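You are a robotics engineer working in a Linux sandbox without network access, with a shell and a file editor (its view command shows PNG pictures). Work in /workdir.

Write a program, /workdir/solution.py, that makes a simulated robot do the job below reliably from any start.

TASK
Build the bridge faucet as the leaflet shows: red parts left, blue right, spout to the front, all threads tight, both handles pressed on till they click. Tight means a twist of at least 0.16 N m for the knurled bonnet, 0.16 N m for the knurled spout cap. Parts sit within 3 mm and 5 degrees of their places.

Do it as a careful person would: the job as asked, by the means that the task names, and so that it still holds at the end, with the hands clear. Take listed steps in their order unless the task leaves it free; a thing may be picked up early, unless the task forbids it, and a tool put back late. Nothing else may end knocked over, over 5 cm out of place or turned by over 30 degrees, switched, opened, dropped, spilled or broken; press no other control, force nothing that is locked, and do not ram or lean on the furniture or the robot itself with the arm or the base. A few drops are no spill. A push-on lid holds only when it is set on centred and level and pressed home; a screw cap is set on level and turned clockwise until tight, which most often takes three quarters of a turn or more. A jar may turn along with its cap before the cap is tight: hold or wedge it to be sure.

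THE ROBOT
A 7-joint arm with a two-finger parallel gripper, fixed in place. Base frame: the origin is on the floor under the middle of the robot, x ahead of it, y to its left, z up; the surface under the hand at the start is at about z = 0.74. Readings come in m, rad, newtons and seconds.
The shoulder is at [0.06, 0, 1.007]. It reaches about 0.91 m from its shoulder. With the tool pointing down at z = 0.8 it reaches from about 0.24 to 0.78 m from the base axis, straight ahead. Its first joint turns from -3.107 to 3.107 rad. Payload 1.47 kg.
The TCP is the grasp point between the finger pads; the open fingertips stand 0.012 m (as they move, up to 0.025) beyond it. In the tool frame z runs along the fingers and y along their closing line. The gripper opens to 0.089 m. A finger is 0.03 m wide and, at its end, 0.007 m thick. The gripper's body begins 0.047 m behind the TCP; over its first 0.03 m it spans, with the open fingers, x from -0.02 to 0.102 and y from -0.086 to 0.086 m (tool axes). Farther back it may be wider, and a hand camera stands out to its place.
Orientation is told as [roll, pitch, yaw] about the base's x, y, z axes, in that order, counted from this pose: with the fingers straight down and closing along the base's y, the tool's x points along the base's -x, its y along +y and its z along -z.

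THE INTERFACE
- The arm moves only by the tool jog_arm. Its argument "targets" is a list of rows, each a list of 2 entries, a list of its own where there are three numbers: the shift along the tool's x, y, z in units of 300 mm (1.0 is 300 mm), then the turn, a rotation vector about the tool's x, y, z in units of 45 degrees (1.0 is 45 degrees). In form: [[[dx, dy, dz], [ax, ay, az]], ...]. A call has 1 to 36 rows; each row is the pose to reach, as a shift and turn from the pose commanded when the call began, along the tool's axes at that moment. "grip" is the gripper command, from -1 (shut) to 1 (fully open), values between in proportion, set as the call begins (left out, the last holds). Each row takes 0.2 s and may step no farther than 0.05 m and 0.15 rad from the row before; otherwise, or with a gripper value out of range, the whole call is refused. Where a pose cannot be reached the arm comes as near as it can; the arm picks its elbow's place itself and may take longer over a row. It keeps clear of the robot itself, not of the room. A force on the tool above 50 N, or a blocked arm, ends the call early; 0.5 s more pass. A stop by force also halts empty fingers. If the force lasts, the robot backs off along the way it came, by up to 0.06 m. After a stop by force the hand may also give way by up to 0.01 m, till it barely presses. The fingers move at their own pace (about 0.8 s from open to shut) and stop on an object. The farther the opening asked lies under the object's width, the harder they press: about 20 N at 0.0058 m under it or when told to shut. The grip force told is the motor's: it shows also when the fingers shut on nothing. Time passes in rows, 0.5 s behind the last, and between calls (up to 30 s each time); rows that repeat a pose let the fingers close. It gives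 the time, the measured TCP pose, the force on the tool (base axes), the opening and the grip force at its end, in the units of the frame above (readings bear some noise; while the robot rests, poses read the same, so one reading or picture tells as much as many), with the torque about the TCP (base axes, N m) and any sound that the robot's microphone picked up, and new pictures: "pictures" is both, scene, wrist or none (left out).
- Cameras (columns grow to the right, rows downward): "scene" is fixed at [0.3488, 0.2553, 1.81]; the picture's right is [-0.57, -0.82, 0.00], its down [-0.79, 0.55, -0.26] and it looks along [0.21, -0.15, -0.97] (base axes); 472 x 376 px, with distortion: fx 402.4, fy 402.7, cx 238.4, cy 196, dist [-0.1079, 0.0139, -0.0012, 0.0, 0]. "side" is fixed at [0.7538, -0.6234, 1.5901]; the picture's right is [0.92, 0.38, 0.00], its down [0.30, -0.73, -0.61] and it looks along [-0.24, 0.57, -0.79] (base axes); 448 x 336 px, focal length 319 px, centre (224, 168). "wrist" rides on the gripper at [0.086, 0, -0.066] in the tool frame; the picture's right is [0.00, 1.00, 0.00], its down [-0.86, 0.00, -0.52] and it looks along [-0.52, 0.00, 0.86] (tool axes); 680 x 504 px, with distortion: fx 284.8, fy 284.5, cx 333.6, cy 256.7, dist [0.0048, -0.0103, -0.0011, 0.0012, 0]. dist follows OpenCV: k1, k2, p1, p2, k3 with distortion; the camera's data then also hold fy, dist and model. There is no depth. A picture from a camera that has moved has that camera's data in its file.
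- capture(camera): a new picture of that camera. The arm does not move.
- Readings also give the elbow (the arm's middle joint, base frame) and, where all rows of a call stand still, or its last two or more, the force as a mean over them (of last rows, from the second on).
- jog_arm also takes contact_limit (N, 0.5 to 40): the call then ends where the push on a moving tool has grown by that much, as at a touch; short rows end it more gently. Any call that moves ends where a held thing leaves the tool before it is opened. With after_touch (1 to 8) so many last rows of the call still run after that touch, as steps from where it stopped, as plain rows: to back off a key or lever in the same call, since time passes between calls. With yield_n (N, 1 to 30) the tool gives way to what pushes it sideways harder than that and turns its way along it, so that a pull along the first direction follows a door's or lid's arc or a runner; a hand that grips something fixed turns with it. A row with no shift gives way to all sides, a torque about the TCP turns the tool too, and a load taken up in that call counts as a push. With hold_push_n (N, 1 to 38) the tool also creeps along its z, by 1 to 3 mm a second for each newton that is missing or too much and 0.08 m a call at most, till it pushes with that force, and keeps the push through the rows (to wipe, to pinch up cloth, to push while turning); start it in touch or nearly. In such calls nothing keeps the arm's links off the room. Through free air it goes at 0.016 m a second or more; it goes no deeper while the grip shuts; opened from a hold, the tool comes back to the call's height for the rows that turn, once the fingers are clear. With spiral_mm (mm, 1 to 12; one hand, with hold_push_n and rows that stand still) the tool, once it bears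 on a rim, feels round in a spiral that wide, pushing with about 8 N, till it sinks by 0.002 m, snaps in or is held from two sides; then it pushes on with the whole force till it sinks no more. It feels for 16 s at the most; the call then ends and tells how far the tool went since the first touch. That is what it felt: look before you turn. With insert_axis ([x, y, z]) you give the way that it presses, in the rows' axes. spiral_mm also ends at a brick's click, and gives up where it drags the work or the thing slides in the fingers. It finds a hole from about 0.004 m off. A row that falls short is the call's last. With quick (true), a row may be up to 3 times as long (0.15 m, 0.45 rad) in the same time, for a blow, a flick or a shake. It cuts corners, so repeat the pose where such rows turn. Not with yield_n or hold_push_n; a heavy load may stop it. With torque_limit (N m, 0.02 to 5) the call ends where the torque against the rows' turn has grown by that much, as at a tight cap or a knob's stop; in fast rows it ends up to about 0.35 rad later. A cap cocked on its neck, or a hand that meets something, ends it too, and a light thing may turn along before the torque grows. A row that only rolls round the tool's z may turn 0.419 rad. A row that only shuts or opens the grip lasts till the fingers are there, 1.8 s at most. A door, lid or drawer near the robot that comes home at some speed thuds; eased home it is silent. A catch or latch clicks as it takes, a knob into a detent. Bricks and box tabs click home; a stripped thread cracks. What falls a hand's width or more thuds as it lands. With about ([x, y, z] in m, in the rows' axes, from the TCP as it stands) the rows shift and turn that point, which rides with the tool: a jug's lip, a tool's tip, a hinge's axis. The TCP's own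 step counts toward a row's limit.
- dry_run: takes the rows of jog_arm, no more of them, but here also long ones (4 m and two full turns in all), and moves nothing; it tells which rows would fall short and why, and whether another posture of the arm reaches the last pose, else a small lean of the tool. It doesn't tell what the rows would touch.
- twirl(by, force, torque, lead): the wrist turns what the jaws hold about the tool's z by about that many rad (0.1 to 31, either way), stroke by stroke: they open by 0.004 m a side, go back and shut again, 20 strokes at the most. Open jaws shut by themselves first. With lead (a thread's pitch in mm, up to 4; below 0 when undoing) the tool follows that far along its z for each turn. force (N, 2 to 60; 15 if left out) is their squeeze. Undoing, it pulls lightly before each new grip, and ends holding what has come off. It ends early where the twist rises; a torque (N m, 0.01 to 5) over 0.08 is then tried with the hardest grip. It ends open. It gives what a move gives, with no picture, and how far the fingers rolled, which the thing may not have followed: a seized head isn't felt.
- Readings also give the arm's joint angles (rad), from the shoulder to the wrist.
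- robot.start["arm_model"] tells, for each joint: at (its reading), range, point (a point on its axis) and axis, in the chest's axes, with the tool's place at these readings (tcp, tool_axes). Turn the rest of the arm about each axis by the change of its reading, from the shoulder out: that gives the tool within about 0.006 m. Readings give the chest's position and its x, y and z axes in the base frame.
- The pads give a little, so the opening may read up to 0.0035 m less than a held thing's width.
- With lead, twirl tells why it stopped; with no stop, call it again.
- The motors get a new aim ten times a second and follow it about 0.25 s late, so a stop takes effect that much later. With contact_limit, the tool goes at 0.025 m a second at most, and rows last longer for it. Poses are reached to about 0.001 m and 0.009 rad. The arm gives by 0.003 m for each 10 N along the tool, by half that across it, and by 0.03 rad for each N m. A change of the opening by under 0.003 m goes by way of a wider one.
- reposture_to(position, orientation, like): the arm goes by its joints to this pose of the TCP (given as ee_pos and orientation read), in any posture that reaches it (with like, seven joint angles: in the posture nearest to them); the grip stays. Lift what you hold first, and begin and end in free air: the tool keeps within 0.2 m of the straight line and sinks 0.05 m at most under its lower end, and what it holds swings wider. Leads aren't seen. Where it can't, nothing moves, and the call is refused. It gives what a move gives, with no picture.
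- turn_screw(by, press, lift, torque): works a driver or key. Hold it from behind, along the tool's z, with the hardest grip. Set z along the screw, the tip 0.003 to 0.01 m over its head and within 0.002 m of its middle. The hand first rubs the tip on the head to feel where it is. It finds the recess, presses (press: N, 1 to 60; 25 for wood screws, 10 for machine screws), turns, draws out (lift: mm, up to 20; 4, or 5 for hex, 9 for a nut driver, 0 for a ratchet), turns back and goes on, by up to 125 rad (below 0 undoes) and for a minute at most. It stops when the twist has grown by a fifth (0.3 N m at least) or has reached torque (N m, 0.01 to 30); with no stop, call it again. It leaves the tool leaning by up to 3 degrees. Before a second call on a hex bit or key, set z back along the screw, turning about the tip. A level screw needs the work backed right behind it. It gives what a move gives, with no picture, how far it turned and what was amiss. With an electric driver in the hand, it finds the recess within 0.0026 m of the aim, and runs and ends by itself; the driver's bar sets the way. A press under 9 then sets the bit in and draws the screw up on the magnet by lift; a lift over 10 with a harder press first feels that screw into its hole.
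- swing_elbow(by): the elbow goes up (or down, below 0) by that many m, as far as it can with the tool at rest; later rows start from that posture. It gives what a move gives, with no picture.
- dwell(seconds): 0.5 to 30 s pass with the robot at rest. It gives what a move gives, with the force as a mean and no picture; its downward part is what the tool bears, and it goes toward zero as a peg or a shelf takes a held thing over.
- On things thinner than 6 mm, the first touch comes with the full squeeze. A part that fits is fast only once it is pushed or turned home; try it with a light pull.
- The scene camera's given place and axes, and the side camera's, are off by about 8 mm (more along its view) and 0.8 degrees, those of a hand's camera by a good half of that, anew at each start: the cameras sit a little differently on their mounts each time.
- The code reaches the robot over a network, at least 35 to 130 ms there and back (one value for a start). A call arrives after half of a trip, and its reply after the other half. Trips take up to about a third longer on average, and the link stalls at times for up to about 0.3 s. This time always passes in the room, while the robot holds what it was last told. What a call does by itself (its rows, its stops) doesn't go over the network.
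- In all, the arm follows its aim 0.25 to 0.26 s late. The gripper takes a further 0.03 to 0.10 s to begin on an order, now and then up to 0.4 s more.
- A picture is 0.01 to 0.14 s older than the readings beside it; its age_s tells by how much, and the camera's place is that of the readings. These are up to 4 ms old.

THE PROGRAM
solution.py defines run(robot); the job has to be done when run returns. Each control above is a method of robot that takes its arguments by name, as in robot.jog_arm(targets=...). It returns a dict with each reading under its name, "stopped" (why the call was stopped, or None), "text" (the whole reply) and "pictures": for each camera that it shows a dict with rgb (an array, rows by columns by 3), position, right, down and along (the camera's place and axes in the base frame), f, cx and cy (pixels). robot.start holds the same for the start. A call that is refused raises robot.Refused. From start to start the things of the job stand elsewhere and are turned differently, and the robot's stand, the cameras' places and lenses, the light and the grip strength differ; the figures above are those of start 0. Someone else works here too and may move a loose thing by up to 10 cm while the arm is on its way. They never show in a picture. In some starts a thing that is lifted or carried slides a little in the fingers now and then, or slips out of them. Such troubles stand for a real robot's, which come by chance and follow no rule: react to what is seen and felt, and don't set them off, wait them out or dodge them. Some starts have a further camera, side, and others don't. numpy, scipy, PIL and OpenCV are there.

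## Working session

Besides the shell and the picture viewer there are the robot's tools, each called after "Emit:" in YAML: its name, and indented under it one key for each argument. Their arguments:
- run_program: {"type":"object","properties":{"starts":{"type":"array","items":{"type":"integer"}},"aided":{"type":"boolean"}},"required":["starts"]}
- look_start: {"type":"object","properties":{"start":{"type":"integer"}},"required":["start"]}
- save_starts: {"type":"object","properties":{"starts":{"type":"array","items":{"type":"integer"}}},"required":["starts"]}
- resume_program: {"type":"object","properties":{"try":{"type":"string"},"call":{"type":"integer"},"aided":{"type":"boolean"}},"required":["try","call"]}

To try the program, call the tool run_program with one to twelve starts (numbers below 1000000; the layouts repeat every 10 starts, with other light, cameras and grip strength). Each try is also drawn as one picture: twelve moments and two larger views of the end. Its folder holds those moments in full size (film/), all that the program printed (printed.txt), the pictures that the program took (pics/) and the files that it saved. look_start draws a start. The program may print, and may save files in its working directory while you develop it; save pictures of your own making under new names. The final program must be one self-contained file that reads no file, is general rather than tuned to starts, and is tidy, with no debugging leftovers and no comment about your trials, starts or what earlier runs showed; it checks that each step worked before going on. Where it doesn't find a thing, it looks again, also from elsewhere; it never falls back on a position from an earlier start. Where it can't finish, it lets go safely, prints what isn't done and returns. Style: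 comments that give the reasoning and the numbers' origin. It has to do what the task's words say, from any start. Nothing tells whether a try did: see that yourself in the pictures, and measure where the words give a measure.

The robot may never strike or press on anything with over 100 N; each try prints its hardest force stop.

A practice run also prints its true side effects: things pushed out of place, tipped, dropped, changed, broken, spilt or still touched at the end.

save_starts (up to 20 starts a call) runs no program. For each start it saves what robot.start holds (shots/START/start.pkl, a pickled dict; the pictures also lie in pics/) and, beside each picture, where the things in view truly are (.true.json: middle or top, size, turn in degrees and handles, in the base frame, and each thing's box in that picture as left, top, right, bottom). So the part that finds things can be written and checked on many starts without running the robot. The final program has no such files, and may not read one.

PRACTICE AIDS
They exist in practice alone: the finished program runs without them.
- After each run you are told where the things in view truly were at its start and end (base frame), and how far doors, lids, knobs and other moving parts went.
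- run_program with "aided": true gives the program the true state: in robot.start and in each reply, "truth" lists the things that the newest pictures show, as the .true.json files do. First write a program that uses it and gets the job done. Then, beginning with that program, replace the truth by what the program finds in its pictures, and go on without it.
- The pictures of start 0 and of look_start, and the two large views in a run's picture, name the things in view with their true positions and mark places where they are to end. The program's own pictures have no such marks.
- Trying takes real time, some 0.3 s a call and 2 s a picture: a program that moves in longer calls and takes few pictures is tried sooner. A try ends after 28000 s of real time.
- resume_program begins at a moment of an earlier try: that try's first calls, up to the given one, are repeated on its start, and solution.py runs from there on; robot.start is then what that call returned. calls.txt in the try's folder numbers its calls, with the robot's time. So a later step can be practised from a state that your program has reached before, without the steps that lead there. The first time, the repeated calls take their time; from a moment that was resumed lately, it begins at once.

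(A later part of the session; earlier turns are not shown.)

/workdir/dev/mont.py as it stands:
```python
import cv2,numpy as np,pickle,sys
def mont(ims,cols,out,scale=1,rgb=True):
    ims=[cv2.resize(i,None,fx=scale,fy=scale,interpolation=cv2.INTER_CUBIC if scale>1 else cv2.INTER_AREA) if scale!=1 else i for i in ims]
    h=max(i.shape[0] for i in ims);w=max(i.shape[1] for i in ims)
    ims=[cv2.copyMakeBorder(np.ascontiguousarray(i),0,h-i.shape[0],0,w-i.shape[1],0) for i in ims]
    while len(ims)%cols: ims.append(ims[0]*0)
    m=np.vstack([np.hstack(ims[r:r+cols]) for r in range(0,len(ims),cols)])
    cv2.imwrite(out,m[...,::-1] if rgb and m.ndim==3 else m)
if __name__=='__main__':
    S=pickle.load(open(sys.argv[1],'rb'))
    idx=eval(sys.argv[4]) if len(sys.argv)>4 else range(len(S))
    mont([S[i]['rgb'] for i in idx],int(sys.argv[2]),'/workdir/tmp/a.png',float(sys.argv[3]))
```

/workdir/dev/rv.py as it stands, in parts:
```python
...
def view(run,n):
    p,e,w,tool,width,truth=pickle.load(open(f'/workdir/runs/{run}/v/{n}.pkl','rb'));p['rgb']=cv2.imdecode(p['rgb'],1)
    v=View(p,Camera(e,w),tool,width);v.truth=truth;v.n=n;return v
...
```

```bash
cd /workdir; cat src/6_*.py
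```

```text
# ---------------------------------------------------------------- the job

HOME = pointing_down(np.array([0.33, 0, 1.15]))
# Bearing, distance and height from the base, and lean: six overlapping views of the table,
# from well above the tallest thing on it.
SURVEY = [pointing_down(np.array([SHOULDER[0] + far * np.cos(bearing), far * np.sin(bearing), height]), lean)
          for bearing, far, height, lean in ((0, 0.42, 1.1, 0.5), (-0.65, 0.48, 1.08, 0.5), (-0.35, 0.66, 1.06, 0.35),
                                             (0, 0.66, 1.06, 0.35), (0.35, 0.66, 1.06, 0.35), (0.65, 0.48, 1.08, 0.5))]
MATCH = 0.6                     # a true outline scores 0.7 and more, a chance one about 0.35
FAINT_MATCH = 0.5               # for what is far off, or stands before brass
TWIST = 0.19                    # N m: the 0.16 asked for, and 2.5 times the noise of a mean of three readings
ATTEMPTS = 6
# Where a part catches on a rim it is tried again in rings, spaced by about the fits' play.
PECKS = [radius * MM * np.array([np.sin(angle), -np.cos(angle), 0]) for radius, count in ((0, 2), (0.8, 5), (1.6, 8))
         for angle in 2.4 * np.arange(count)]


def parts_list():
    """The parts in the leaflet's order, with the heights of their seats as measured on the faucet."""
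    def seat(top, entry, rest, push, thread=0):
        return Seat(top * MM, entry * MM, rest * MM, push, thread * MM)

    sides = (("left", "red", -0.1), ("right", "blue", 0.1))
    return [*(Part(f"{colour} cartridge", CARTRIDGE, colour, x, seat(118, 118, 97, 4)) for _, colour, x in sides),
            *(Part(f"{side} bonnet", BONNET, "brass", x, seat(171, 141, 112, 4, 4.5)) for side, _, x in sides),
            Part("collar", COLLAR, "white", 0, seat(178, 166, 112, 3)),
            Part("spout", SPOUT, "brass", 0, seat(178, 166, 126, 2.5)),
            Part("spout cap", CAP, "brass", 0, seat(178, 178, 171, 6, 3.8)),
            *(Part(f"{colour} handle", HANDLE, colour, x, seat(171, 171, 153, 6)) for _, colour, x in sides)]


@dataclass
class Load:
    """What the fingers hold."""
    part: Part
    hold: Hold
    grip: np.ndarray            # the tool's pose in the part's frame


class Builder:
    def __init__(self, robot):
        self.arm, self.scene, self.load = Arm(robot), Scene(parts_list()), None
        self.random, self.attempt = np.random.default_rng(0), 0

    # ---- moving

    def planner(self, but=None):
        return Planner(self.scene, self.arm.chain, but)

    def check(self, stopped):
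        if self.load and abs(self.arm.width - self.load.hold.width) > 5 * MM:
            raise Trouble("it slipped in the fingers or out of them")
        if stopped:
            raise Trouble(f"a move ended early: {stopped}")

    def rise(self, planner, points):
        """Feels its way up, and if that doesn't do also inwards, till these points on the tool are in free air."""
        arm = self.arm
        for inwards in (0, 0.03, 0.06):
            if (lack := -planner.air(arm.joints, points)) >= 0:
                way = Z * min(lack + 6 * MM, 0.2) - inwards * outward(arm.pose[:3, 3])
                self.check(arm.feel([shift(way) @ arm.pose], 12))

    def travel(self, joints, opening=None):
        """Goes to a posture through free air: with its load, or else with the fingers opened so wide."""
        arm, load = self.arm, self.load
        planner, points = self.planner(load and load.part), hand_points(opening or load.hold.width)
        if load:
            points = np.vstack([points, place(inv(load.grip), load.part.shape.points)])
        self.rise(planner, points)
        if opening and abs(arm.width - opening) > 1.5 * MM:
            arm.open_to(opening)
        for posture in planner.route(arm.joints, joints, points):
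            self.check(arm.carry(posture) if load else arm.repose(posture))

    # ---- looking

    def views_from(self, postures):
        """With the fingers wide open, out of the picture. Two views do if one can't be got to."""
        views = []
        for joints in postures:
            with suppress(NoWay):
                self.travel(joints, WIDE_OPEN)
                views.append(self.arm.look())
        if len(views) < 2:
            raise Trouble("no place to look from")
        return views

    def survey(self):
        return self.views_from(self.arm.chain.solve(pose) for pose in SURVEY)

    def close_views(self, shape, pose):
        """From as near as the whole thing is seen well; from four sides for the body, which all fits rest on."""
        distance, count = {BODY: (0.3, 4), SPOUT: (0.26, 3)}.get(shape, (0.2, 3))
        return self.views_from(self.planner().viewpoints(place(pose, shape.middle), distance, count,
                                                         self.arm.mount, self.shuffle))

    def shuffle(self):
        """Added to the cost of each choice, so that a new attempt doesn't repeat the last one."""
        return 0.3 * self.attempt * self.random.random()

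    def learn_scene(self):
        arm, scene = self.arm, self.scene
        views = self.survey()
        arm.camera.wood = np.median(chroma(views[0].rgb[:300]), (0, 1))     # mostly bare table
        arm.calibrate(views)
        loose = [part for part in scene.parts if not part.fitted]
        for part in loose:
            part.pose = None
        close = self.close_views(BODY, scene.find_body(views))
        heights = arm.calibrate(views + close)[:, 2]
        scene.table = np.median(heights[abs(heights - scene.table) < 8 * MM])
        score, pose = Fitter(scene.body, close).best([scene.find_body(views)], UPRIGHT)
        if score < FAINT_MATCH:
            raise Trouble("the faucet body was not found")
        pose[2, 3] = scene.table
        scene.move_body(pose)
        scene.map_ground(views)
        # Large and plain things first, so that what they explain can't mislead the rest.
        for part in sorted(loose, key=lambda part: (SPOUT, HANDLE, CARTRIDGE, BONNET, CAP, COLLAR).index(part.shape)):
            part.pose = next((pose for score, pose in scene.candidates(part, views) if score > MATCH), None)
        scene.map_pegs(views)

    def measure_body(self):
        """The slab stands loose: it can creep under a twist, or be moved by someone."""
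        body = self.scene.body
        fitter = Fitter(body, self.close_views(BODY, body.pose), self.scene.known(body))
        score, pose = fitter.best([body.pose], RESTING)
        if score < MATCH or abs(place(pose, SLAB) - place(body.pose, SLAB)).max() > 8 * MM:
            self.learn_scene()
        else:
            self.scene.move_body(pose)

    def confirm(self, part, pose):
        """Looks closely at a loose part where it should be, and forgets that place if it isn't there."""
        part.pose = pose
        try:
            views = self.close_views(part.shape, pose)
        finally:
            part.pose = None
        others = [] if part.shape is SPOUT else self.scene.ways_to_lie(part.shape, place(pose, part.shape.middle))
        score, pose = self.scene.fit_loose(part, views, [pose, *others])
        if score > MATCH:
            part.pose = pose
        return views

    def locate(self, part):
        """Looks where the part was last seen, then round about, then all over the table."""
        nearby = self.confirm(part, part.pose) if part.pose is not None else []
        for look in (lambda: nearby, self.survey):
            if part.pose is None and (views := look()):
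                for score, pose in self.scene.candidates(part, views)[:3]:
                    if part.pose is None and score > FAINT_MATCH:
                        self.confirm(part, pose)
        if part.pose is None:
            self.inspect(part)      # it may have fallen onto its own seat

    def inspect(self, part):
        """Looks at a part on the faucet; gives how high over its rest it is."""
        scene, seat = self.scene, part.seat
        guesses = [scene.seat_of(part, height) for height in np.arange(seat.rest, seat.top + 5 * MM, 5 * MM)]
        if part.fitted:
            guesses.insert(0, part.pose)
        part.pose, part.fitted = guesses[0], True
        views = self.close_views(part.shape, part.pose)
        home = inv(scene.seat_of(part, seat.rest))

        def doubt(pose):
            """The faucet's own brass has like outlines, beside the seat and under it."""
            off = (home @ pose)[:3, 3]
            return norm(off[:2]) > 3 * MM + 0.3 * max(0, off[2]) or off[2] < -seat.thread - 4 * MM

        fitter = Fitter(part, views, scene.known(part))
        score, pose = fitter.best(guesses, (1, 1, 1, 0.1, 0.1, 1), doubt)
        if score < (FAINT_MATCH if part.shape in (COLLAR, CAP) else MATCH):
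            # It may hang askew on the top of its seat, where it would stand out clearly.
            score, pose = fitter.best([guesses[-2] @ turn(Z * angle) @ turn(0.4 * X) @ turn(-Z * angle)
                                       for angle in range(6)], doubt=doubt)
            if score < 0.8:
                part.pose, part.fitted = None, False
                raise Trouble("it is not to be seen")
        part.pose = pose
        return (home @ pose)[2, 3]

    def measure_grip(self, grip, drops=(0, -3, 3, 6, 9, 13)):
        """Finds how the load has moved in the fingers since it had this grip."""
        arm, load = self.arm, self.load
        view = arm.look()
        self.check(None)
        expected, points = arm.pose @ inv(grip), load.part.shape.points
        pose = Fitter(load.part, [view], held=True).in_hand(expected, drops)
        moved = norm(view.project(place(pose, points)) - view.project(place(expected, points)), axis=1).max()
        # One view is no surer than the grip as it was planned: to 1 px on the spout, 3 px on small parts.
        load.grip = inv(pose) @ arm.pose if moved > (1 if load.part.shape is SPOUT else 3) else grip

    @property
    def height(self):
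        """Of the load's underside over the table."""
        return (self.arm.pose @ inv(self.load.grip))[2, 3] - self.scene.table

    # ---- handling

    def pinch(self, part, hold, pose):
        """Shuts the fingers, centred to half a millimetre so that they don't drag the part."""
        self.arm.steer(np.zeros(3), pose[:3, 3], 0.5 * MM)
        self.arm.open_to(0)
        if abs(self.arm.width - hold.width) > 4 * MM:       # the pads give by up to 3.5 mm
            if part.fitted:
                part.pose, part.fitted = None, False
            raise Trouble("the fingers missed it")

    def grasp(self, part):
        """Takes hold of the part; gives the way there, and how to lay it down first if it must be."""
        arm = self.arm
        hold, grip, access, lying = self.planner(part).pick(self.shuffle)
        _, plumb, pose = access.path
        self.travel(access.joints, hold.opening)
        if not part.fitted:
            fitter = Fitter(part, [arm.look()], self.scene.known(part))
            if fitter.score(fitter.refine(part.pose, (3, 2, 2), RESTING)) < 0.4 and fitter.views[0].shows(part.middle):
                raise Trouble("it is no longer there")
        self.check(arm.feel([plumb, shift(2 * MM * Z) @ pose]))
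        self.pinch(part, hold, pose)
        part.pose = pose @ inv(grip)
        miss = inv(pose) @ arm.pose     # the pads take out what lies along their closing line
        self.load = Load(part, hold, grip @ shift(miss[:3, 3] * (1, 0, 1)) @ turn(rotvec_of(miss) * Y))
        return access.path, lying

    def fetch(self, part):
        """Picks the part up and takes it to its seat, or to where it can be gripped better."""
        (top, plumb, pose), lying = self.grasp(part)
        part.fitted = False
        if tilt_of(part.pose) < 5 * DEG:        # it sags on its peg, and would bind there
            upright = turn(np.cross(part.pose[:3, 2], Z), place(part.pose, 17 * MM * Z))
            pose, plumb = upright @ pose, plumb @ inv(pose) @ upright @ pose
        self.check(self.arm.feel([shift(MM * Z) @ pose, plumb, top], 12))
        if lying is None:
            self.put_on()
        else:
            self.lay_down(lying)

    def lay_down(self, lying):
        arm, load = self.arm, self.load
        access = self.planner(load.part).to_table(load.hold, load.grip, lying)
        if not access:
            raise NoWay("no place to lay it down")
        top, plumb, pose = access.path
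        self.travel(access.joints)
        self.check(arm.feel([plumb]))
        arm.feel([shift(-3 * MM * Z) @ pose], 3, 2 * MM)
        self.let_go([plumb, top])

    def let_go(self, way_up):
        arm, load, self.load = self.arm, self.load, None
        load.part.pose = arm.pose @ inv(load.grip)
        arm.open_to(load.hold.opening)
        self.check(arm.feel(way_up))

    def aim(self, height):
        """The tool's pose that has the load upright on its seat's axis, turned as little as can be."""
        part, grip = self.load.part, self.load.grip
        seat = self.scene.seat_of(part, height)
        spin = spin_of(inv(seat) @ self.arm.pose @ inv(grip))
        if part.shape.period:
            spin -= wrap(spin, part.shape.period)
        return seat @ turn(Z * spin) @ grip

    def put_on(self):
        """Sets the load on its seat and lets go once it is home, or so far on that it can only slide home."""
        arm, load = self.arm, self.load
        part, seat = load.part, load.part.seat
        planner = self.planner(part)
        self.measure_grip(load.grip)
        access = planner.to_seat(load.hold, load.grip)
        if access:
            self.travel(access.joints)
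            self.measure_grip(load.grip)
        if not access or not planner.hand_fits(self.aim(seat.rest + 4 * MM), load.hold, planner.heights):
            raise Trouble("its seat can't be reached in this grip")
        self.check(arm.feel([self.aim(seat.top + 5 * MM)]))
        arm.heard, carried = "", load.grip
        for count, peck in enumerate(PECKS):
            self.lower(self.scene.body.pose[:3, :3] @ peck, carried)
            self.check(None)
            if self.height < seat.rest + MM or count > 1 and self.height < (seat.rest + seat.entry) / 2:
                break
            arm.feel([shift(4 * MM * Z) @ arm.pose], 12)
            self.measure_grip(carried, (0, -3, 3, 6))
        else:
            raise Trouble("it keeps catching on the way to its seat")
        part.fitted = True
        self.let_go([shift(Z * (access.path[1][2, 3] - access.path[2][2, 3])) @ arm.pose, access.path[0]])

    def lower(self, peck, carried):
        """Lowers the load along its seat's axis, aimed so far aside, for as long as it gets on."""
        arm, part = self.arm, self.load.part
        seat = part.seat
        if self.height > seat.entry:
            pose = shift(peck) @ self.aim(seat.entry + 2 * MM)
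            if arm.feel([shift(2 * MM * Z) @ pose], seat.push, 2 * MM):
                return
            foot = inv(self.load.grip)[:3, 3]
            arm.steer(foot, place(pose, foot), 0.3 * MM)
        before = np.inf
        while seat.rest + MM < self.height < before - MM:
            before = self.height
            aside = peck if before > seat.entry else peck / 3
            arm.feel([shift(aside) @ self.aim(max(before - 8 * MM, seat.rest - 2 * MM))], seat.push, MM)
            if part.shape is SPOUT:     # it pivots in the fingers at a push too light to feel
                self.measure_grip(carried, (0,))
            if self.height > seat.entry - 2 * MM:
                return

    # ---- the steps

    def install(self, part):
        """Till it is seen on its seat; a part that lies badly takes a round or two to turn over."""
        for _ in range(6):
            if not part.fitted:
                self.locate(part)
            if part.fitted and self.inspect(part) < 2 * MM:
                return
            self.fetch(part)
        raise Trouble("it does not get onto its seat")

    def tighten(self, axis, room):
        """Turns on by at most room, in steps so small that the twist can be read; gives the most that held.
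        The pads slip at 0.2 to 0.3 N m, so the thread can't be stripped."""
        arm, twists, best = self.arm, [], 0
        for _ in range(min(50, int(room / 0.015))):
            arm.jog([turn(-Z * 0.015, axis) @ arm.pose])
            twists.append(arm.reading["wrist_torque"][2])
            best = max(best, sum(twists[-3:]) / 3)
            if best > 1.2 * TWIST or len(twists) > 15 and best < 0.06:      # tight, or still running free
                break
        return best

    def screw(self, part):
        """Turns a part down its thread, stroke by stroke, till it is felt to be tight and seen to be down."""
        self.install(part)
        arm, hold = self.arm, part.shape.holds[0]
        access, angle = self.planner(part).strokes()
        top, plumb, start = access.path
        axis = self.scene.seat_of(part, 0)[:3, 3]
        pitch = part.seat.thread / (6 * np.pi)      # per radian
        self.travel(access.joints, hold.opening)
        self.check(arm.feel([plumb]))
        turned, twist = 0, 0
        while twist < TWIST and turned < 10 * np.pi:
            pose = shift(Z * max(0, part.seat.thread - pitch * turned)) @ start
            self.check(arm.feel([pose]))
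            self.pinch(part, hold, pose)
            pose = arm.pose
            # Half again the pitch keeps a light push on the thread. It runs at about 0.03 N m, so 0.14 is its end.
            if arm.jog([shift(-Z * 1.5 * pitch * a) @ turn(-Z * a, axis) @ pose for a in steps(0, angle, 0.1)],
                       torque_limit=0.14):
                twist = self.tighten(axis, angle - abs(spin_of(arm.pose @ inv(pose))))
            done = abs(spin_of(arm.pose @ inv(pose)))
            turned += max(done, 0.5)
            arm.open_to(hold.opening)
            self.check(arm.jog([turn(-Z * a, axis) @ pose for a in steps(done, 0, 0.13)]))
        self.check(arm.feel([plumb, top]))
        self.measure_body()
        if twist < TWIST or self.inspect(part) > 2 * MM - part.seat.thread:
            raise Trouble(f"it did not screw down tight ({twist:.2f} N m)")

    def press(self, part):
        """A handle most often clicks as it is set on; else it is gripped again and pushed harder."""
        self.install(part)
        if "snap" not in self.arm.heard:
            (top, plumb, pose), _ = self.grasp(part)
            self.arm.feel([shift(-6 * MM * Z) @ pose], 12, MM)
            self.let_go([plumb, top])
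            if "snap" not in self.arm.heard and self.inspect(part) > 0.7 * MM:
                raise Trouble("it did not click")

    def swivel(self, part):
        """The spout turns freely on its riser. 2.5 degrees would put its middle 3 mm off, so half that is let be."""
        for allowed in np.array([1.2, 1.2, 1.8, 2.4]) * DEG:
            self.install(part)
            off = spin_of(inv(self.scene.body.pose) @ part.pose)
            if abs(off) < allowed:
                return
            (top, plumb, _), _ = self.grasp(part)
            axis, pose = self.scene.body.pose[:3, 3], self.arm.pose
            way = [turn(-Z * angle, axis) for angle in steps(0, off, 0.05)]
            self.check(self.arm.feel([swing @ pose for swing in way]))
            self.arm.steer(np.zeros(3), (way[-1] @ pose)[:3, 3], 0.5 * MM)
            self.let_go([way[-1] @ plumb, way[-1] @ top])
        raise Trouble("it does not stay pointing to the front")

    def recover(self):
        """Empties the hand without dropping anything."""
        arm, load = self.arm, self.load
        arm.jog([arm.pose] * 3)         # time for the fingers to shut, if the load has left them
        if load and arm.width < 4 * MM:
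            self.load, load.part.fitted = None, False
            load.part.pose = self.scene.lay(load.part.shape, np.eye(4), arm.pose[:3, 3])
        elif load and load.part.fitted:
            self.let_go([shift(0.03 * Z) @ arm.pose])
        elif load:
            try:
                self.lay_down(load.part.pose)
            except NoWay:
                arm.feel([shift(-Z * self.height) @ arm.pose], 3)
                self.let_go([shift(0.03 * Z) @ arm.pose])
        elif arm.reading["gripper_force"] > 2:
            arm.open_to(arm.width + 8 * MM)

    def persist(self, name, step):
        """Tries a step several times; gives whether it worked."""
        for self.attempt in range(ATTEMPTS):
            try:
                if self.attempt:
                    self.recover()
                    if self.scene.body.pose is not None:
                        self.measure_body()
                step()
                return True
            except Trouble as trouble:
                print(f"{name}: {trouble}")
        return False

    def build(self):
        ways = {BONNET: self.screw, CAP: self.screw, HANDLE: self.press, SPOUT: self.swivel}
        plan = {"finding the parts": self.learn_scene}
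        plan.update((part.name, partial(ways.get(part.shape, self.install), part)) for part in self.scene.parts)
        plan["last look at the spout"] = plan["spout"]
        left = list(itertools.dropwhile(lambda name: self.persist(name, plan[name]), plan))
        try:
            self.recover()
            self.travel(self.arm.chain.solve(HOME), WIDE_OPEN)
        except Trouble as trouble:
            print(f"moving clear: {trouble}")
        print(f"Not done: {', '.join(left)}." if left else "The faucet is built.")


def run(robot):
    Builder(robot).build()
```

```bash
cd /workdir; cat dev/hooks.py; cat lg.sh cl.sh pk.sh
```

```text
# ================= dev hooks (not part of the final program)
import pickle as _pk, time as _time, traceback as _tb, os as _os
np.set_printoptions(suppress=True, linewidth=250, precision=3)
_LOG = open('log.txt', 'w'); _S = SimpleNamespace(n=0, pic=0, truth=[], b=None, t0=_time.time(), ov=0)
def _log(*a): print(*a, file=_LOG, flush=True)
def _mm(v): return (np.asarray(v) * 1e3).round(1)
_TN = {'red cartridge': 'red cartridge', 'blue cartridge': 'blue cartridge', 'left bonnet': 'knurled bonnet', 'right bonnet': 'knurled bonnet', 'collar': 'porcelain collar', 'spout': 'swan neck spout', 'spout cap': 'knurled spout cap', 'red handle': 'hot handle', 'blue handle': 'cold handle', 'faucet body': 'faucet body on its granite slab'}
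def _err(part, pose):
    P = np.vstack([part.shape.points, SLAB]) if part.shape is BODY else part.shape.points
    c = place(pose, (P.min(0) + P.max(0)) / 2); T = [t for t in _S.truth if t['name'] == _TN[part.name]]
    o = f'at {_mm(pose[:3,3]-[0,0,.74])} tilt {tilt_of(pose)/DEG:.1f}'
    if not T: return o
    t = min(T, key=lambda t: norm(c - t['centre']))
    return o + f" TRUTH d{_mm(c-t['centre'])} tilt {t['tilt']}" + (f" dyaw {wrap(heading_of(pose[:,0])-t['yaw']*DEG,part.shape.period)/DEG:.1f}" if part.shape.period else '')
def _draw(v, shape, pose, size=260):
    P, n, o = outline(shape, pose, v)
    if len(P) < 3: return np.zeros((size, size, 3), np.uint8)
    u = v.project(P); c = (u.min(0) + u.max(0)) / 2; k = size / (np.ptp(u, axis=0).max() * 1.5 + 10)
    M = np.array([[k, 0, size / 2 - k * c[0]], [0, k, size / 2 - k * c[1]]]); im = cv2.warpAffine(v.rgb, M, (size, size), flags=cv2.INTER_CUBIC)
    for q in u * k + M[:, 2]: cv2.circle(im, tuple((q * 16).astype(int).tolist()), 12, (0, 255, 0), -1, cv2.LINE_AA, 4)
    return im
def _wrap(cls, name):
    def deco(f):
        old = getattr(cls, name); setattr(cls, name, lambda self, *a, **k: f(old, self, *a, **k))
    return deco
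@_wrap(Arm, 'call')
def _(old, s, control, **k):
    r = old(s, control, **k); l = s.reading; _S.n += 1
    if l.get('pictures') and 'truth' in l: _S.truth = l['truth']
    _log(f"    #{_S.n} {l['time_s']} {control[:4]}{len(k.get('targets',''))}", {a: (round(b, 2) if isinstance(b, float) else b) for a, b in k.items() if a not in ('targets', 'position', 'orientation', 'like')} or '', _mm(s.pose[:3, 3] - [0, 0, .74]), 'F', l.get('mean force', l['wrist_force']), l['wrist_torque'], 'w', l['width'], l['gripper_force'], 'q357', s.joints[2::2].round(2), ('STOP ' + r[:60]) if r else '', ('HEARD ' + str(l['heard'])) if l.get('heard') else '')
    return r
@_wrap(Arm, 'look')
def _(old, s):
    v = old(s); _S.pic += 1; v.n = _S.pic; _os.makedirs('v', exist_ok=True)
    p = dict(s.reading['pictures']['wrist']); p['rgb'] = cv2.imencode('.png', p['rgb'])[1]
    _pk.dump((p, v.camera.error, v.camera.wood, v.tool, v.width, _S.truth), open(f'v/{v.n}.pkl', 'wb')); return v
@_wrap(Arm, 'steer')
def _(old, s, point, target, *a, **k):
    n = _S.n; r = old(s, point, target, *a, **k); _log('  steer', _S.n - n, _mm(place(s.pose, point) - target)); return r
def _overlay(part, views, pose, tag):
    _os.makedirs('ov', exist_ok=True)
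    if views: cv2.imwrite(f'ov/{_S.pic:03d}_{tag}.jpg', np.hstack([_draw(v, part.shape, pose) for v in views[:4]])[..., ::-1])
@_wrap(Fitter, '__init__')
def _(old, s, part, *a, **k): old(s, part, *a, **k); s.part = part
def _seatinfo(s, pose):
    b = _S.b.scene
    if b.body.pose is not None and s.part.seat:
        rel = inv(b.seat_of(s.part, 0)) @ pose
        if norm(rel[:2, 3]) < .03: return f' seat {_mm(rel[:3,3])}' + (f' spin {wrap(spin_of(rel),s.shape.period)/DEG:.1f}' if s.shape.period else '')
    return ''
@_wrap(Fitter, 'best')
def _(old, s, guesses, *a, **k):
    guesses = list(guesses); sc, pose = old(s, guesses, *a, **k)
    if not s.loose:
        _log(f"  fixed {s.part.name} v{[v.n for v in s.views]} {sc:.2f}", _err(s.part, pose) + _seatinfo(s, pose)); _overlay(s.part, s.views, pose, 'fixed')
        _pk.dump((s.part.name, False, [v.n for v in s.views], guesses, pose, _S.b.scene.body.pose), open('fits.pkl', 'ab'))
    return sc, pose
@_wrap(Fitter, 'in_hand')
def _(old, s, e, *a):
    r = old(s, e, *a); sc, pose = r if isinstance(r, tuple) else (0, r); R = s.views[0].tool[:3, :3]
    _log(f"  held v{s.views[0].n} {sc:.2f}", _err(s.part, pose).split('] ', 1)[1], f'moved {_mm((pose[:3,3]-e[:3,3])@R)} {(rotvec_of(pose@inv(e))@R/DEG)[1]:.1f}' + _seatinfo(s, pose)); _overlay(s.part, s.views, pose, 'held')
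    _pk.dump((s.part.name, True, [v.n for v in s.views], [e], pose, _S.b.scene.body.pose), open('fits.pkl', 'ab'))
    return r
@_wrap(Scene, 'fit_loose')
def _(old, s, part, views, guesses):
    sc, pose = old(s, part, views, guesses); _log(f'  loose {part.name} v{[v.n for v in views]} {sc:.2f}', _err(part, pose))
    if _S.pic > 10: _overlay(part, views, pose, 'loose')
    return sc, pose
@_wrap(Planner, 'pick')
def _(old, s, *a):
    hold, grip, acc, tilt = r = old(s, *a)
    _log(f'  pick hold {[h.centre for h in s.part.shape.holds].index(hold.centre)}/{hold.slack*1e3:.0f} slant {tilt_of(-grip)/DEG:.0f} grip {_mm(grip[:3,3])} tooltilt {tilt_of(-acc.path[-1])/DEG:.0f} then', tilt if tilt is None else round(tilt_of(tilt) / DEG)); return r
def _trace(name):
    @_wrap(Builder, name)
    def _(old, s, *a, **k):
        _S.b = s; _log(f'{name.upper()} #{_S.n} real {_time.time()-_S.t0:.0f}', *[x.name for x in a if isinstance(x, Part)])
        if name in ('install', 'recover'):
            _os.makedirs('state', exist_ok=True); sc = s.scene
            _pk.dump(dict(arm={k: getattr(s.arm, k) for k in ('offset', 'mount')}, cam=(s.arm.camera.error, s.arm.camera.wood), table=sc.table, maps=[cv2.imencode('.png', (m * 20000).clip(0, 65535).round().astype(np.uint16))[1] for m in (sc.ground, sc.furniture)], parts=[{k: v for k, v in vars(p).items() if k not in ('shape', 'seat')} for p in [sc.body] + sc.parts]), open(f'state/{_S.n}.pkl', 'wb'))
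        try: return old(s, *a, **k)
        except Trouble as t:
            if not hasattr(t, 'told'): t.told = 1; _log('TROUBLE', t)
            raise
        except Exception: _log('CRASH', _tb.format_exc()); raise
for _n in ('learn_scene', 'install', 'locate', 'inspect', 'fetch', 'lay_down', 'put_on', 'screw', 'recover', 'press', 'swivel', 'survey', 'measure_body', 'grasp'):
    if hasattr(Builder, _n): _trace(_n)
@_wrap(Builder, 'tighten')
def _(old, s, *a):
    n = _S.n; r = old(s, *a); _log(f'  tighten {_S.n-n} {r:.2f} grip {s.arm.reading["gripper_force"]}'); return r
#!/bin/bash
# condensed log from the first INSTALL on
sed -n '/^INSTALL/,$p' /workdir/runs/$1/log.txt | grep -vE '^    #|^(LOCATE|FETCH|PUT_ON|INSPECT|GRASP|MEASURE_BODY|PRESS|SWIVEL|SCREW)' | sed -E 's/ +/ /g; s/\[ /[/g; s/ at \[[^]]*\]//; s/ real [0-9]+//; s/TRUTH/T/' | awk '/^ steer/{printf "%s;", $2; next}1' | cut -c1-170
#!/bin/bash
# calls a..b of a run
awk -v a=$2 -v b=$3 '/^    #/{n=substr($1,2)+0; if(n>=a&&n<=b) print}' /workdir/runs/$1/log.txt | sed -E "s/ +/ /g; s/\[ /[/g; s/q357 \[[^]]*\]//; s/'contact_limit': /cl/; s/'pictures': 'wrist'/pic/; s/'grip': /g/; s/'torque_limit': /tl/; s/STOP stopped in /STOP /; s/: the force on the tool changed.*//; s/,//g" | cut -c1-170
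#!/bin/bash
# pecks per put_on
for r in "$@"; do echo -n "$r: "; awk '/^INSTALL/{p=$NF} /^PUT_ON/{if(on)printf "%s%d ",q,n; on=1;n=0;q=substr(p,1,3)} /^(INSPECT|RECOVER)/{if(on)printf "%s%d ",q,n; on=0} on&&/jog_[12] \{.contact_limit.: 12/{n++}' runs/$r/log.txt; echo; done
```

```bash
cd /workdir; cat dev/rv.py; cat tmp/gm.py; cat dev/res.py; cat tmp/x1.py; cat dev/ed.py; cat tmp/tt.sh; ls runs | tail -20
```

```text
from data import *
def view(run,n):
    p,e,w,tool,width,truth=pickle.load(open(f'/workdir/runs/{run}/v/{n}.pkl','rb'));p['rgb']=cv2.imdecode(p['rgb'],1)
    v=View(p,Camera(e,w),tool,width);v.truth=truth;v.n=n;return v
def fits(run):
    f=open(f'/workdir/runs/{run}/fits.pkl','rb')
    while True:
        try: yield pickle.load(f)
        except EOFError: return
def part(name): return next(p for p in parts_list() if p.name==name)
TN = {'red cartridge': 'red cartridge', 'blue cartridge': 'blue cartridge', 'left bonnet': 'knurled bonnet', 'right bonnet': 'knurled bonnet', 'collar': 'porcelain collar', 'spout': 'swan neck spout', 'spout cap': 'knurled spout cap', 'red handle': 'hot handle', 'blue handle': 'cold handle', 'faucet body': 'faucet body on its granite slab'}
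def state(run,n):
    d=pickle.load(open(f'/workdir/runs/{run}/state/{n}.pkl','rb'));s=Scene(parts_list());s.table=d['table']
    s.ground,s.furniture=[cv2.imdecode(m,-1).astype(np.float32)/20000 for m in d['maps']]
    for p,v in zip([s.body]+s.parts,d['parts']): vars(p).update(v)
    return s,d
def chain(st=1): return Chain(pickle.load(open(f'/workdir/shots/{st}/start.pkl','rb')))
def mm(v): return (np.asarray(v)*1e3).round(1)
import sys,glob; sys.path.insert(0,'/workdir/dev')
from rv import *
T=[]
for run in sys.argv[1:]:
    s,d=state(run,min(int(g.split('/')[-1][:-4]) for g in glob.glob(f'/workdir/runs/{run}/state/*')))
    V=[view(run,n) for n in range(1,7)]
    P=np.dstack([FINE.xy,np.full(FINE.shape,s.table+BOARD)]);acc=0;w=0
    for v in V:
        u=v.project(P);m=sample(v.unhidden(),u)[...,None]/norm(P-v.eye[:3,3],axis=2)[...,None]**6;acc=acc+sample(v.rgb,u)*m;w=w+m
    im=(acc/(w+1e-9)).astype(np.uint8)[...,::-1].copy()
    H=s.heights();e=cv2.morphologyEx(np.minimum(H,s.table+.05),cv2.MORPH_GRADIENT,np.ones((2,2)))>.004;im[e]=(0,0,255)
    T.append(im[60:460,125:825][::-1,::-1])
c=2;T+=[T[0]*0]*(-len(T)%c)
cv2.imwrite('/workdir/tmp/m.png',np.vstack([np.hstack(T[i:i+c]) for i in range(0,len(T),c)]))
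# res.py RUN STATE body.py -> builds solution.py that restores the state and runs body.py's go(b)
import sys,base64,zlib,subprocess
run,n,body=sys.argv[1:4]
blob=base64.b64encode(zlib.compress(open(f'/workdir/runs/{run}/state/{n}.pkl','rb').read())).decode()
open('/workdir/tmp/extra.py','w').write(f'''
import base64 as _b64, zlib as _z
def run(robot):
    d=_pk.loads(_z.decompress(_b64.b64decode("{blob}")));b=Builder(robot);s=b.scene;_S.b=b
    vars(b.arm).update(d['arm']);b.arm.camera.error,b.arm.camera.wood=d['cam'];s.table=d['table']
    s.ground,s.furniture=[cv2.imdecode(m,-1).astype(np.float32)/20000 for m in d['maps']]
    for p,v in zip([s.body]+s.parts,d['parts']): vars(p).update(v)
    go(b)
'''+open(body).read())
subprocess.run(['/workdir/mk.sh','/workdir/tmp/extra.py'])
def go(b):
    p=b.scene.parts[5];h=SPOUT.holds[0];b.load=Load(p,h,h.grip());arm=b.arm;R=b.scene.body.pose[:3,:3]
    arm.feel([b.aim(.183)]);arm.feel([b.aim(.171)],3,2*MM);c=b.aim(.171)
    def rd(tag):
        arm.call('dwell',seconds=1.0);l=arm.reading
        _log('P',tag,_mm((arm.pose[:3,3]-c[:3,3])@R),_mm((place(arm.pose,inv(h.grip())[:3,3])-place(c,inv(h.grip())[:3,3]))@R)[:2],(np.array(l.get('mean force',l['wrist_force']))@R).round(2))
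    rd('free');_log(list(arm.reading.keys()),arm.reading['text'][:600]);rd('free');rd('free')
    for ax in (Y,X):
        for d in [3,4,5,6,7,6,5,4,3,0,-3,-4,-5,-6,-7,-6,-5,-4,0,3,4,5,6,0]:
            t=shift(R@ax*d*MM)@c;arm.jog(line(arm.pose,t,MM));rd(d)
        b.measure_grip(h.grip(),(0,))
import glob
def sub(a,b):
    hits=[f for f in sorted(glob.glob('/workdir/src/*.py')) if a in open(f).read()]
    assert len(hits)==1 and open(hits[0]).read().count(a)==1,(hits,a)
    s=open(hits[0]).read(); open(hits[0],'w').write(s.replace(a,b))
def between(a,z,b):
    "replace from a up to (not including) z"
    hits=[f for f in sorted(glob.glob('/workdir/src/*.py')) if a in open(f).read()]
    assert len(hits)==1,(hits,a)
    s=open(hits[0]).read(); assert s.count(a)==1,a; i=s.index(a); j=s.index(z,i+1) if z else len(s); open(hits[0],'w').write(s[:i]+b+s[j:])
cd /workdir; ./build.sh; rm -f tmp/bad_*; (python3 tmp/t.py 10 1 2 3 4 5 > tmp/o1 2>&1 & python3 tmp/t.py 6 7 8 9 11 15 > tmp/o2 2>&1; wait); cat tmp/o1 tmp/o2
python3 -c "
import sys,glob;sys.path.insert(0,'dev')
from mont import *
fs=sorted(glob.glob('tmp/bad_*'))[:16];print([f[8:-4] for f in fs]);mont([cv2.imread(f) for f in fs],4,'tmp/m.png',1,False)"
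017_start7
017_start8
017_start9
018_start0
018_start1
018_start4
018_start5
019_start20
019_start21
019_start22
019_start23
019_start24
019_start25
019_start26
019_start27
019_start28
019_start29
019_start30
019_start31
020_start24
```

```bash
cd /workdir; cat dev/data.py; cat tmp/t.py; cat > tmp/a.py <<'E'
import sys,glob; sys.path.insert(0,'/workdir/dev')
from rv import *
run='019_start28'
V=[view(run,n) for n in range(1,7)]
cv2.imwrite('tmp/m.png',np.vstack([np.hstack([cv2.resize(v.rgb,None,fx=.75,fy=.75,interpolation=cv2.INTER_AREA) for v in V[i:i+3]]) for i in (0,3)])[...,::-1])
for run in sorted(glob.glob('runs/01[789]*')):
    run=run[5:]
    V=[view(run,n) for n in range(1,8)]
    print(run,V[6].camera.wood.round(2),[ (int((v.rgb[...,0]>=250).mean()*100),int((v.rgb[...,1]>=250).mean()*100)) for v in V], np.median(V[0].rgb[:300],(0,1)))
E
python3 tmp/a.py
```

```text
import sys,pickle,time,os; sys.path.insert(0,'/workdir/dev')
os.environ['OMP_NUM_THREADS']='1';os.environ['OPENBLAS_NUM_THREADS']='1'
from sol import *
from mont import mont
np.set_printoptions(suppress=True,linewidth=200)
MOUNT=shift([.0863,0,-.066]);MOUNT[:3,:3]=np.array([[0,1,0],[-.856,0,-.517],[-.517,0,.856]]).T
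STARTS=[10,1,2,3,4,5,6,7,8,9,11,15]
def loadv(st):
    path=f'/workdir/runs/006_start{st}/shots.pkl';S=pickle.load(open(path,'rb'));x=np.load(path+'.cal.npy')
    cam=Camera(shift(x[:3])@turn(x[3:]),np.median(chroma(S[0]['rgb'][:300]).reshape(-1,2),0))
    V=[View(s,cam,None,s['width']) for s in S]
    for v in V: v.tool=v.told@inv(MOUNT)
    T={}
    for v,s in zip(V,S):
        v.tag=s['tag']
        for t in s['truth']: T[(t['name'],round(t['centre'][0],2),round(t['centre'][1],1))]=t
    return V,list(T.values())
def mkparts(): return [Part('faucet body on its granite slab',BODY,'brass'),Part('swan neck spout',SPOUT,'brass'),Part('hot handle',HANDLE,'red'),Part('cold handle',HANDLE,'blue'),Part('red cartridge',CARTRIDGE,'red'),Part('blue cartridge',CARTRIDGE,'blue'),Part('knurled bonnet',BONNET,'brass'),Part('knurled bonnet',BONNET,'brass'),Part('knurled spout cap',CAP,'brass'),Part('porcelain collar',COLLAR,'white')]
def boxmid(shape,pose):
    P=np.vstack([shape.points,SLAB]) if shape is BODY else shape.points
    return place(pose,(P.min(0)+P.max(0))/2)
def err(part,pose,T):
    c=boxmid(part.shape,pose);t=min((t for t in T if t['name']==part.name),key=lambda t:norm(c-t['centre']))
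    return ((c-t['centre'])*1e3).round(1),round(tilt_of(pose)/DEG-t['tilt'],1),round(wrap(heading_of(pose[:,0])-t['yaw']*DEG,part.shape.period)/DEG,1) if part.shape.period else 0
def draw(v,shape,pose,size=300):
    P,n,o=outline(shape,pose,v);u=v.project(P);c=(u.min(0)+u.max(0))/2;k=size/(np.ptp(u,axis=0).max()*1.3+10)
    M=np.array([[k,0,size/2-k*c[0]],[0,k,size/2-k*c[1]]]);im=cv2.warpAffine(v.rgb,M,(size,size),flags=cv2.INTER_CUBIC)
    for q in u*k+M[:,2]: cv2.circle(im,tuple((q*16).astype(int)),14,(0,255,0),-1,cv2.LINE_AA,4)
    return im
import sys; sys.path.insert(0,'/workdir/dev')
from data import *
cv2.setNumThreads(1)
for st in map(int,sys.argv[1:]):
    V,T=loadv(st);t0=time.time();P=mkparts();s=Scene(P[1:]);s.body.name=P[0].name;S=V[:6];Bv=[v for v in V if 'faucet' in v.tag]
    sc=0;s.body.pose=s.find_body(S);f=Fitter(s.body,Bv);s.body.pose=f.refine(s.body.pose,freedom=UPRIGHT);e0=err(s.body,s.body.pose,T);o=f'{st} body {sc:.2f} {f.score(s.body.pose):.2f} |'
    s.map_ground(S)
    for p in s.parts: c=s.candidates(p,S);sc,p.pose=c[0];o+=f' {sc:.2f}'+(f'/{c[1][0]:.2f}' if len(c)>1 else '')
    R=[];o+=' |';b=''
    for p in s.parts:
        C=[v for v in V if v.tag==p.name and norm(v.project(p.middle)-v.centre)<30]
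        if not C: print('  LOST',p.name,*err(p,p.pose,T));continue
        sc,p.pose=s.fit_loose(p,C,[p.pose,*([] if p.shape is SPOUT else s.ways_to_lie(p.shape,p.middle))]);e=err(p,p.pose,T);R.append((p.name,sc,*e));o+=f' {sc:.2f}'
        if norm(e[0]-e0[0])>3 or abs(e[1])>6 or sc<.5: b+=f'\n     {p.name} {sc:.2f} {(e[0]-e0[0]).round(1)} {e[1]} {e[2]}'; mont([draw(v,p.shape,p.pose,160) for v in C],2,f'/workdir/tmp/bad_{st}_{s.parts.index(p)}.png')
    s.map_pegs(S);pickle.dump((s,R),open(f'/workdir/tmp/scene{st}.pkl','wb'));print(o,round(time.time()-t0),b)
    h=s.heights()-.74;im=np.dstack([h*1000,h*5000,(s.furniture-s.ground)*9000]).clip(0,255).astype(np.uint8)
    cv2.imwrite(f'/workdir/tmp/map{st}.png',im[::-1,::-1,::-1])
017_start0 [0.19 0.21] [(6, 0), (16, 0), (25, 0), (4, 0), (5, 0), (6, 0), (12, 1)] [185. 155. 131.]
017_start1 [0.2  0.27] [(0, 0), (0, 1), (0, 0), (0, 0), (0, 0), (0, 0), (9, 0)] [159. 140. 112.]
017_start2 [0.18 0.21] [(0, 0), (0, 0), (0, 0), (0, 0), (0, 0), (0, 0), (0, 0)] [161. 139. 122.]
017_start3 [0.21 0.28] [(11, 0), (7, 0), (10, 0), (8, 0), (0, 0), (0, 0), (4, 0)] [190. 160. 124.]
017_start4 [0.17 0.22] [(1, 0), (2, 0), (0, 0), (0, 0), (0, 0), (1, 0), (1, 0)] [143. 124. 101.]
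017_start5 [0.19 0.2 ] [(14, 0), (17, 1), (13, 0), (0, 0), (0, 0), (4, 0), (1, 0)] [186. 156. 131.]
017_start6 [0.22 0.28] [(0, 0), (0, 0), (0, 0), (0, 0), (0, 0), (0, 0), (0, 0)] [166. 133. 107.]
017_start7 [0.15 0.24] [(0, 0), (0, 0), (0, 0), (0, 0), (0, 0), (0, 0), (0, 0)] [154. 136. 115.]
017_start8 [0.18 0.24] [(12, 0), (26, 0), (27, 0), (16, 0), (5, 0), (1, 0), (15, 0)] [187. 163. 132.]
017_start9 [0.2  0.21] [(0, 0), (11, 1), (0, 0), (0, 0), (0, 0), (0, 0), (1, 0)] [142. 127. 109.]
018_start0 [0.19 0.21] [(6, 0), (17, 0), (1, 0), (0, 0), (1, 0), (0, 0), (4, 0)] [187. 157. 132.]
018_start1 [0.2  0.26] [(0, 0), (14, 3), (0, 0), (0, 0), (0, 0), (0, 0), (0, 0)] [160. 141. 112.]
018_start4 [0.17 0.22] [(0, 0), (5, 0), (0, 0), (0, 0), (0, 0), (0, 0), (0, 0)] [133. 114.  93.]
018_start5 [0.2  0.21] [(8, 0), (15, 1), (15, 0), (7, 0), (9, 3), (2, 0), (2, 0)] [178. 150. 126.]
019_start20 [0.13 0.21] [(0, 0), (0, 0), (0, 0), (0, 0), (0, 0), (0, 0), (0, 0)] [159. 145. 119.]
019_start21 [0.18 0.25] [(0, 0), (4, 0), (0, 0), (0, 0), (0, 0), (0, 0), (4, 0)] [155. 129. 108.]
019_start22 [0.19 0.24] [(9, 0), (25, 2), (1, 0), (7, 0), (0, 0), (0, 0), (0, 0)] [183. 154. 128.]
019_start23 [0.16 0.18] [(1, 0), (14, 0), (0, 0), (0, 0), (0, 0), (0, 0), (0, 0)] [174. 155. 135.]
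019_start24 [0.16 0.2 ] [(0, 0), (9, 2), (0, 0), (0, 0), (0, 0), (0, 0), (0, 0)] [162. 141. 119.]
019_start25 [0.13 0.19] [(18, 2), (23, 2), (13, 1), (0, 0), (0, 0), (4, 0), (2, 0)] [198. 177. 154.]
019_start26 [0.16 0.22] [(1, 0), (4, 0), (0, 0), (1, 0), (0, 0), (5, 0), (6, 0)] [170. 150. 127.]
019_start27 [0.19 0.27] [(0, 0), (0, 0), (0, 0), (4, 0), (0, 0), (0, 0), (1, 0)] [175. 147. 120.]
019_start28 [0.08 0.21] [(30, 12), (45, 14), (18, 0), (23, 8), (15, 8), (2, 0), (30, 10)] [206. 191. 161.]
019_start29 [0.18 0.25] [(0, 0), (0, 0), (0, 0), (0, 0), (0, 0), (0, 0), (3, 1)] [155. 135. 114.]
019_start30 [0.19 0.28] [(18, 1), (45, 6), (21, 0), (19, 0), (7, 0), (8, 0), (3, 0)] [198. 165. 130.]
019_start31 [0.16 0.21] [(0, 0), (20, 0), (9, 0), (1, 0), (0, 0), (0, 0), (3, 0)] [166. 150. 126.]
```

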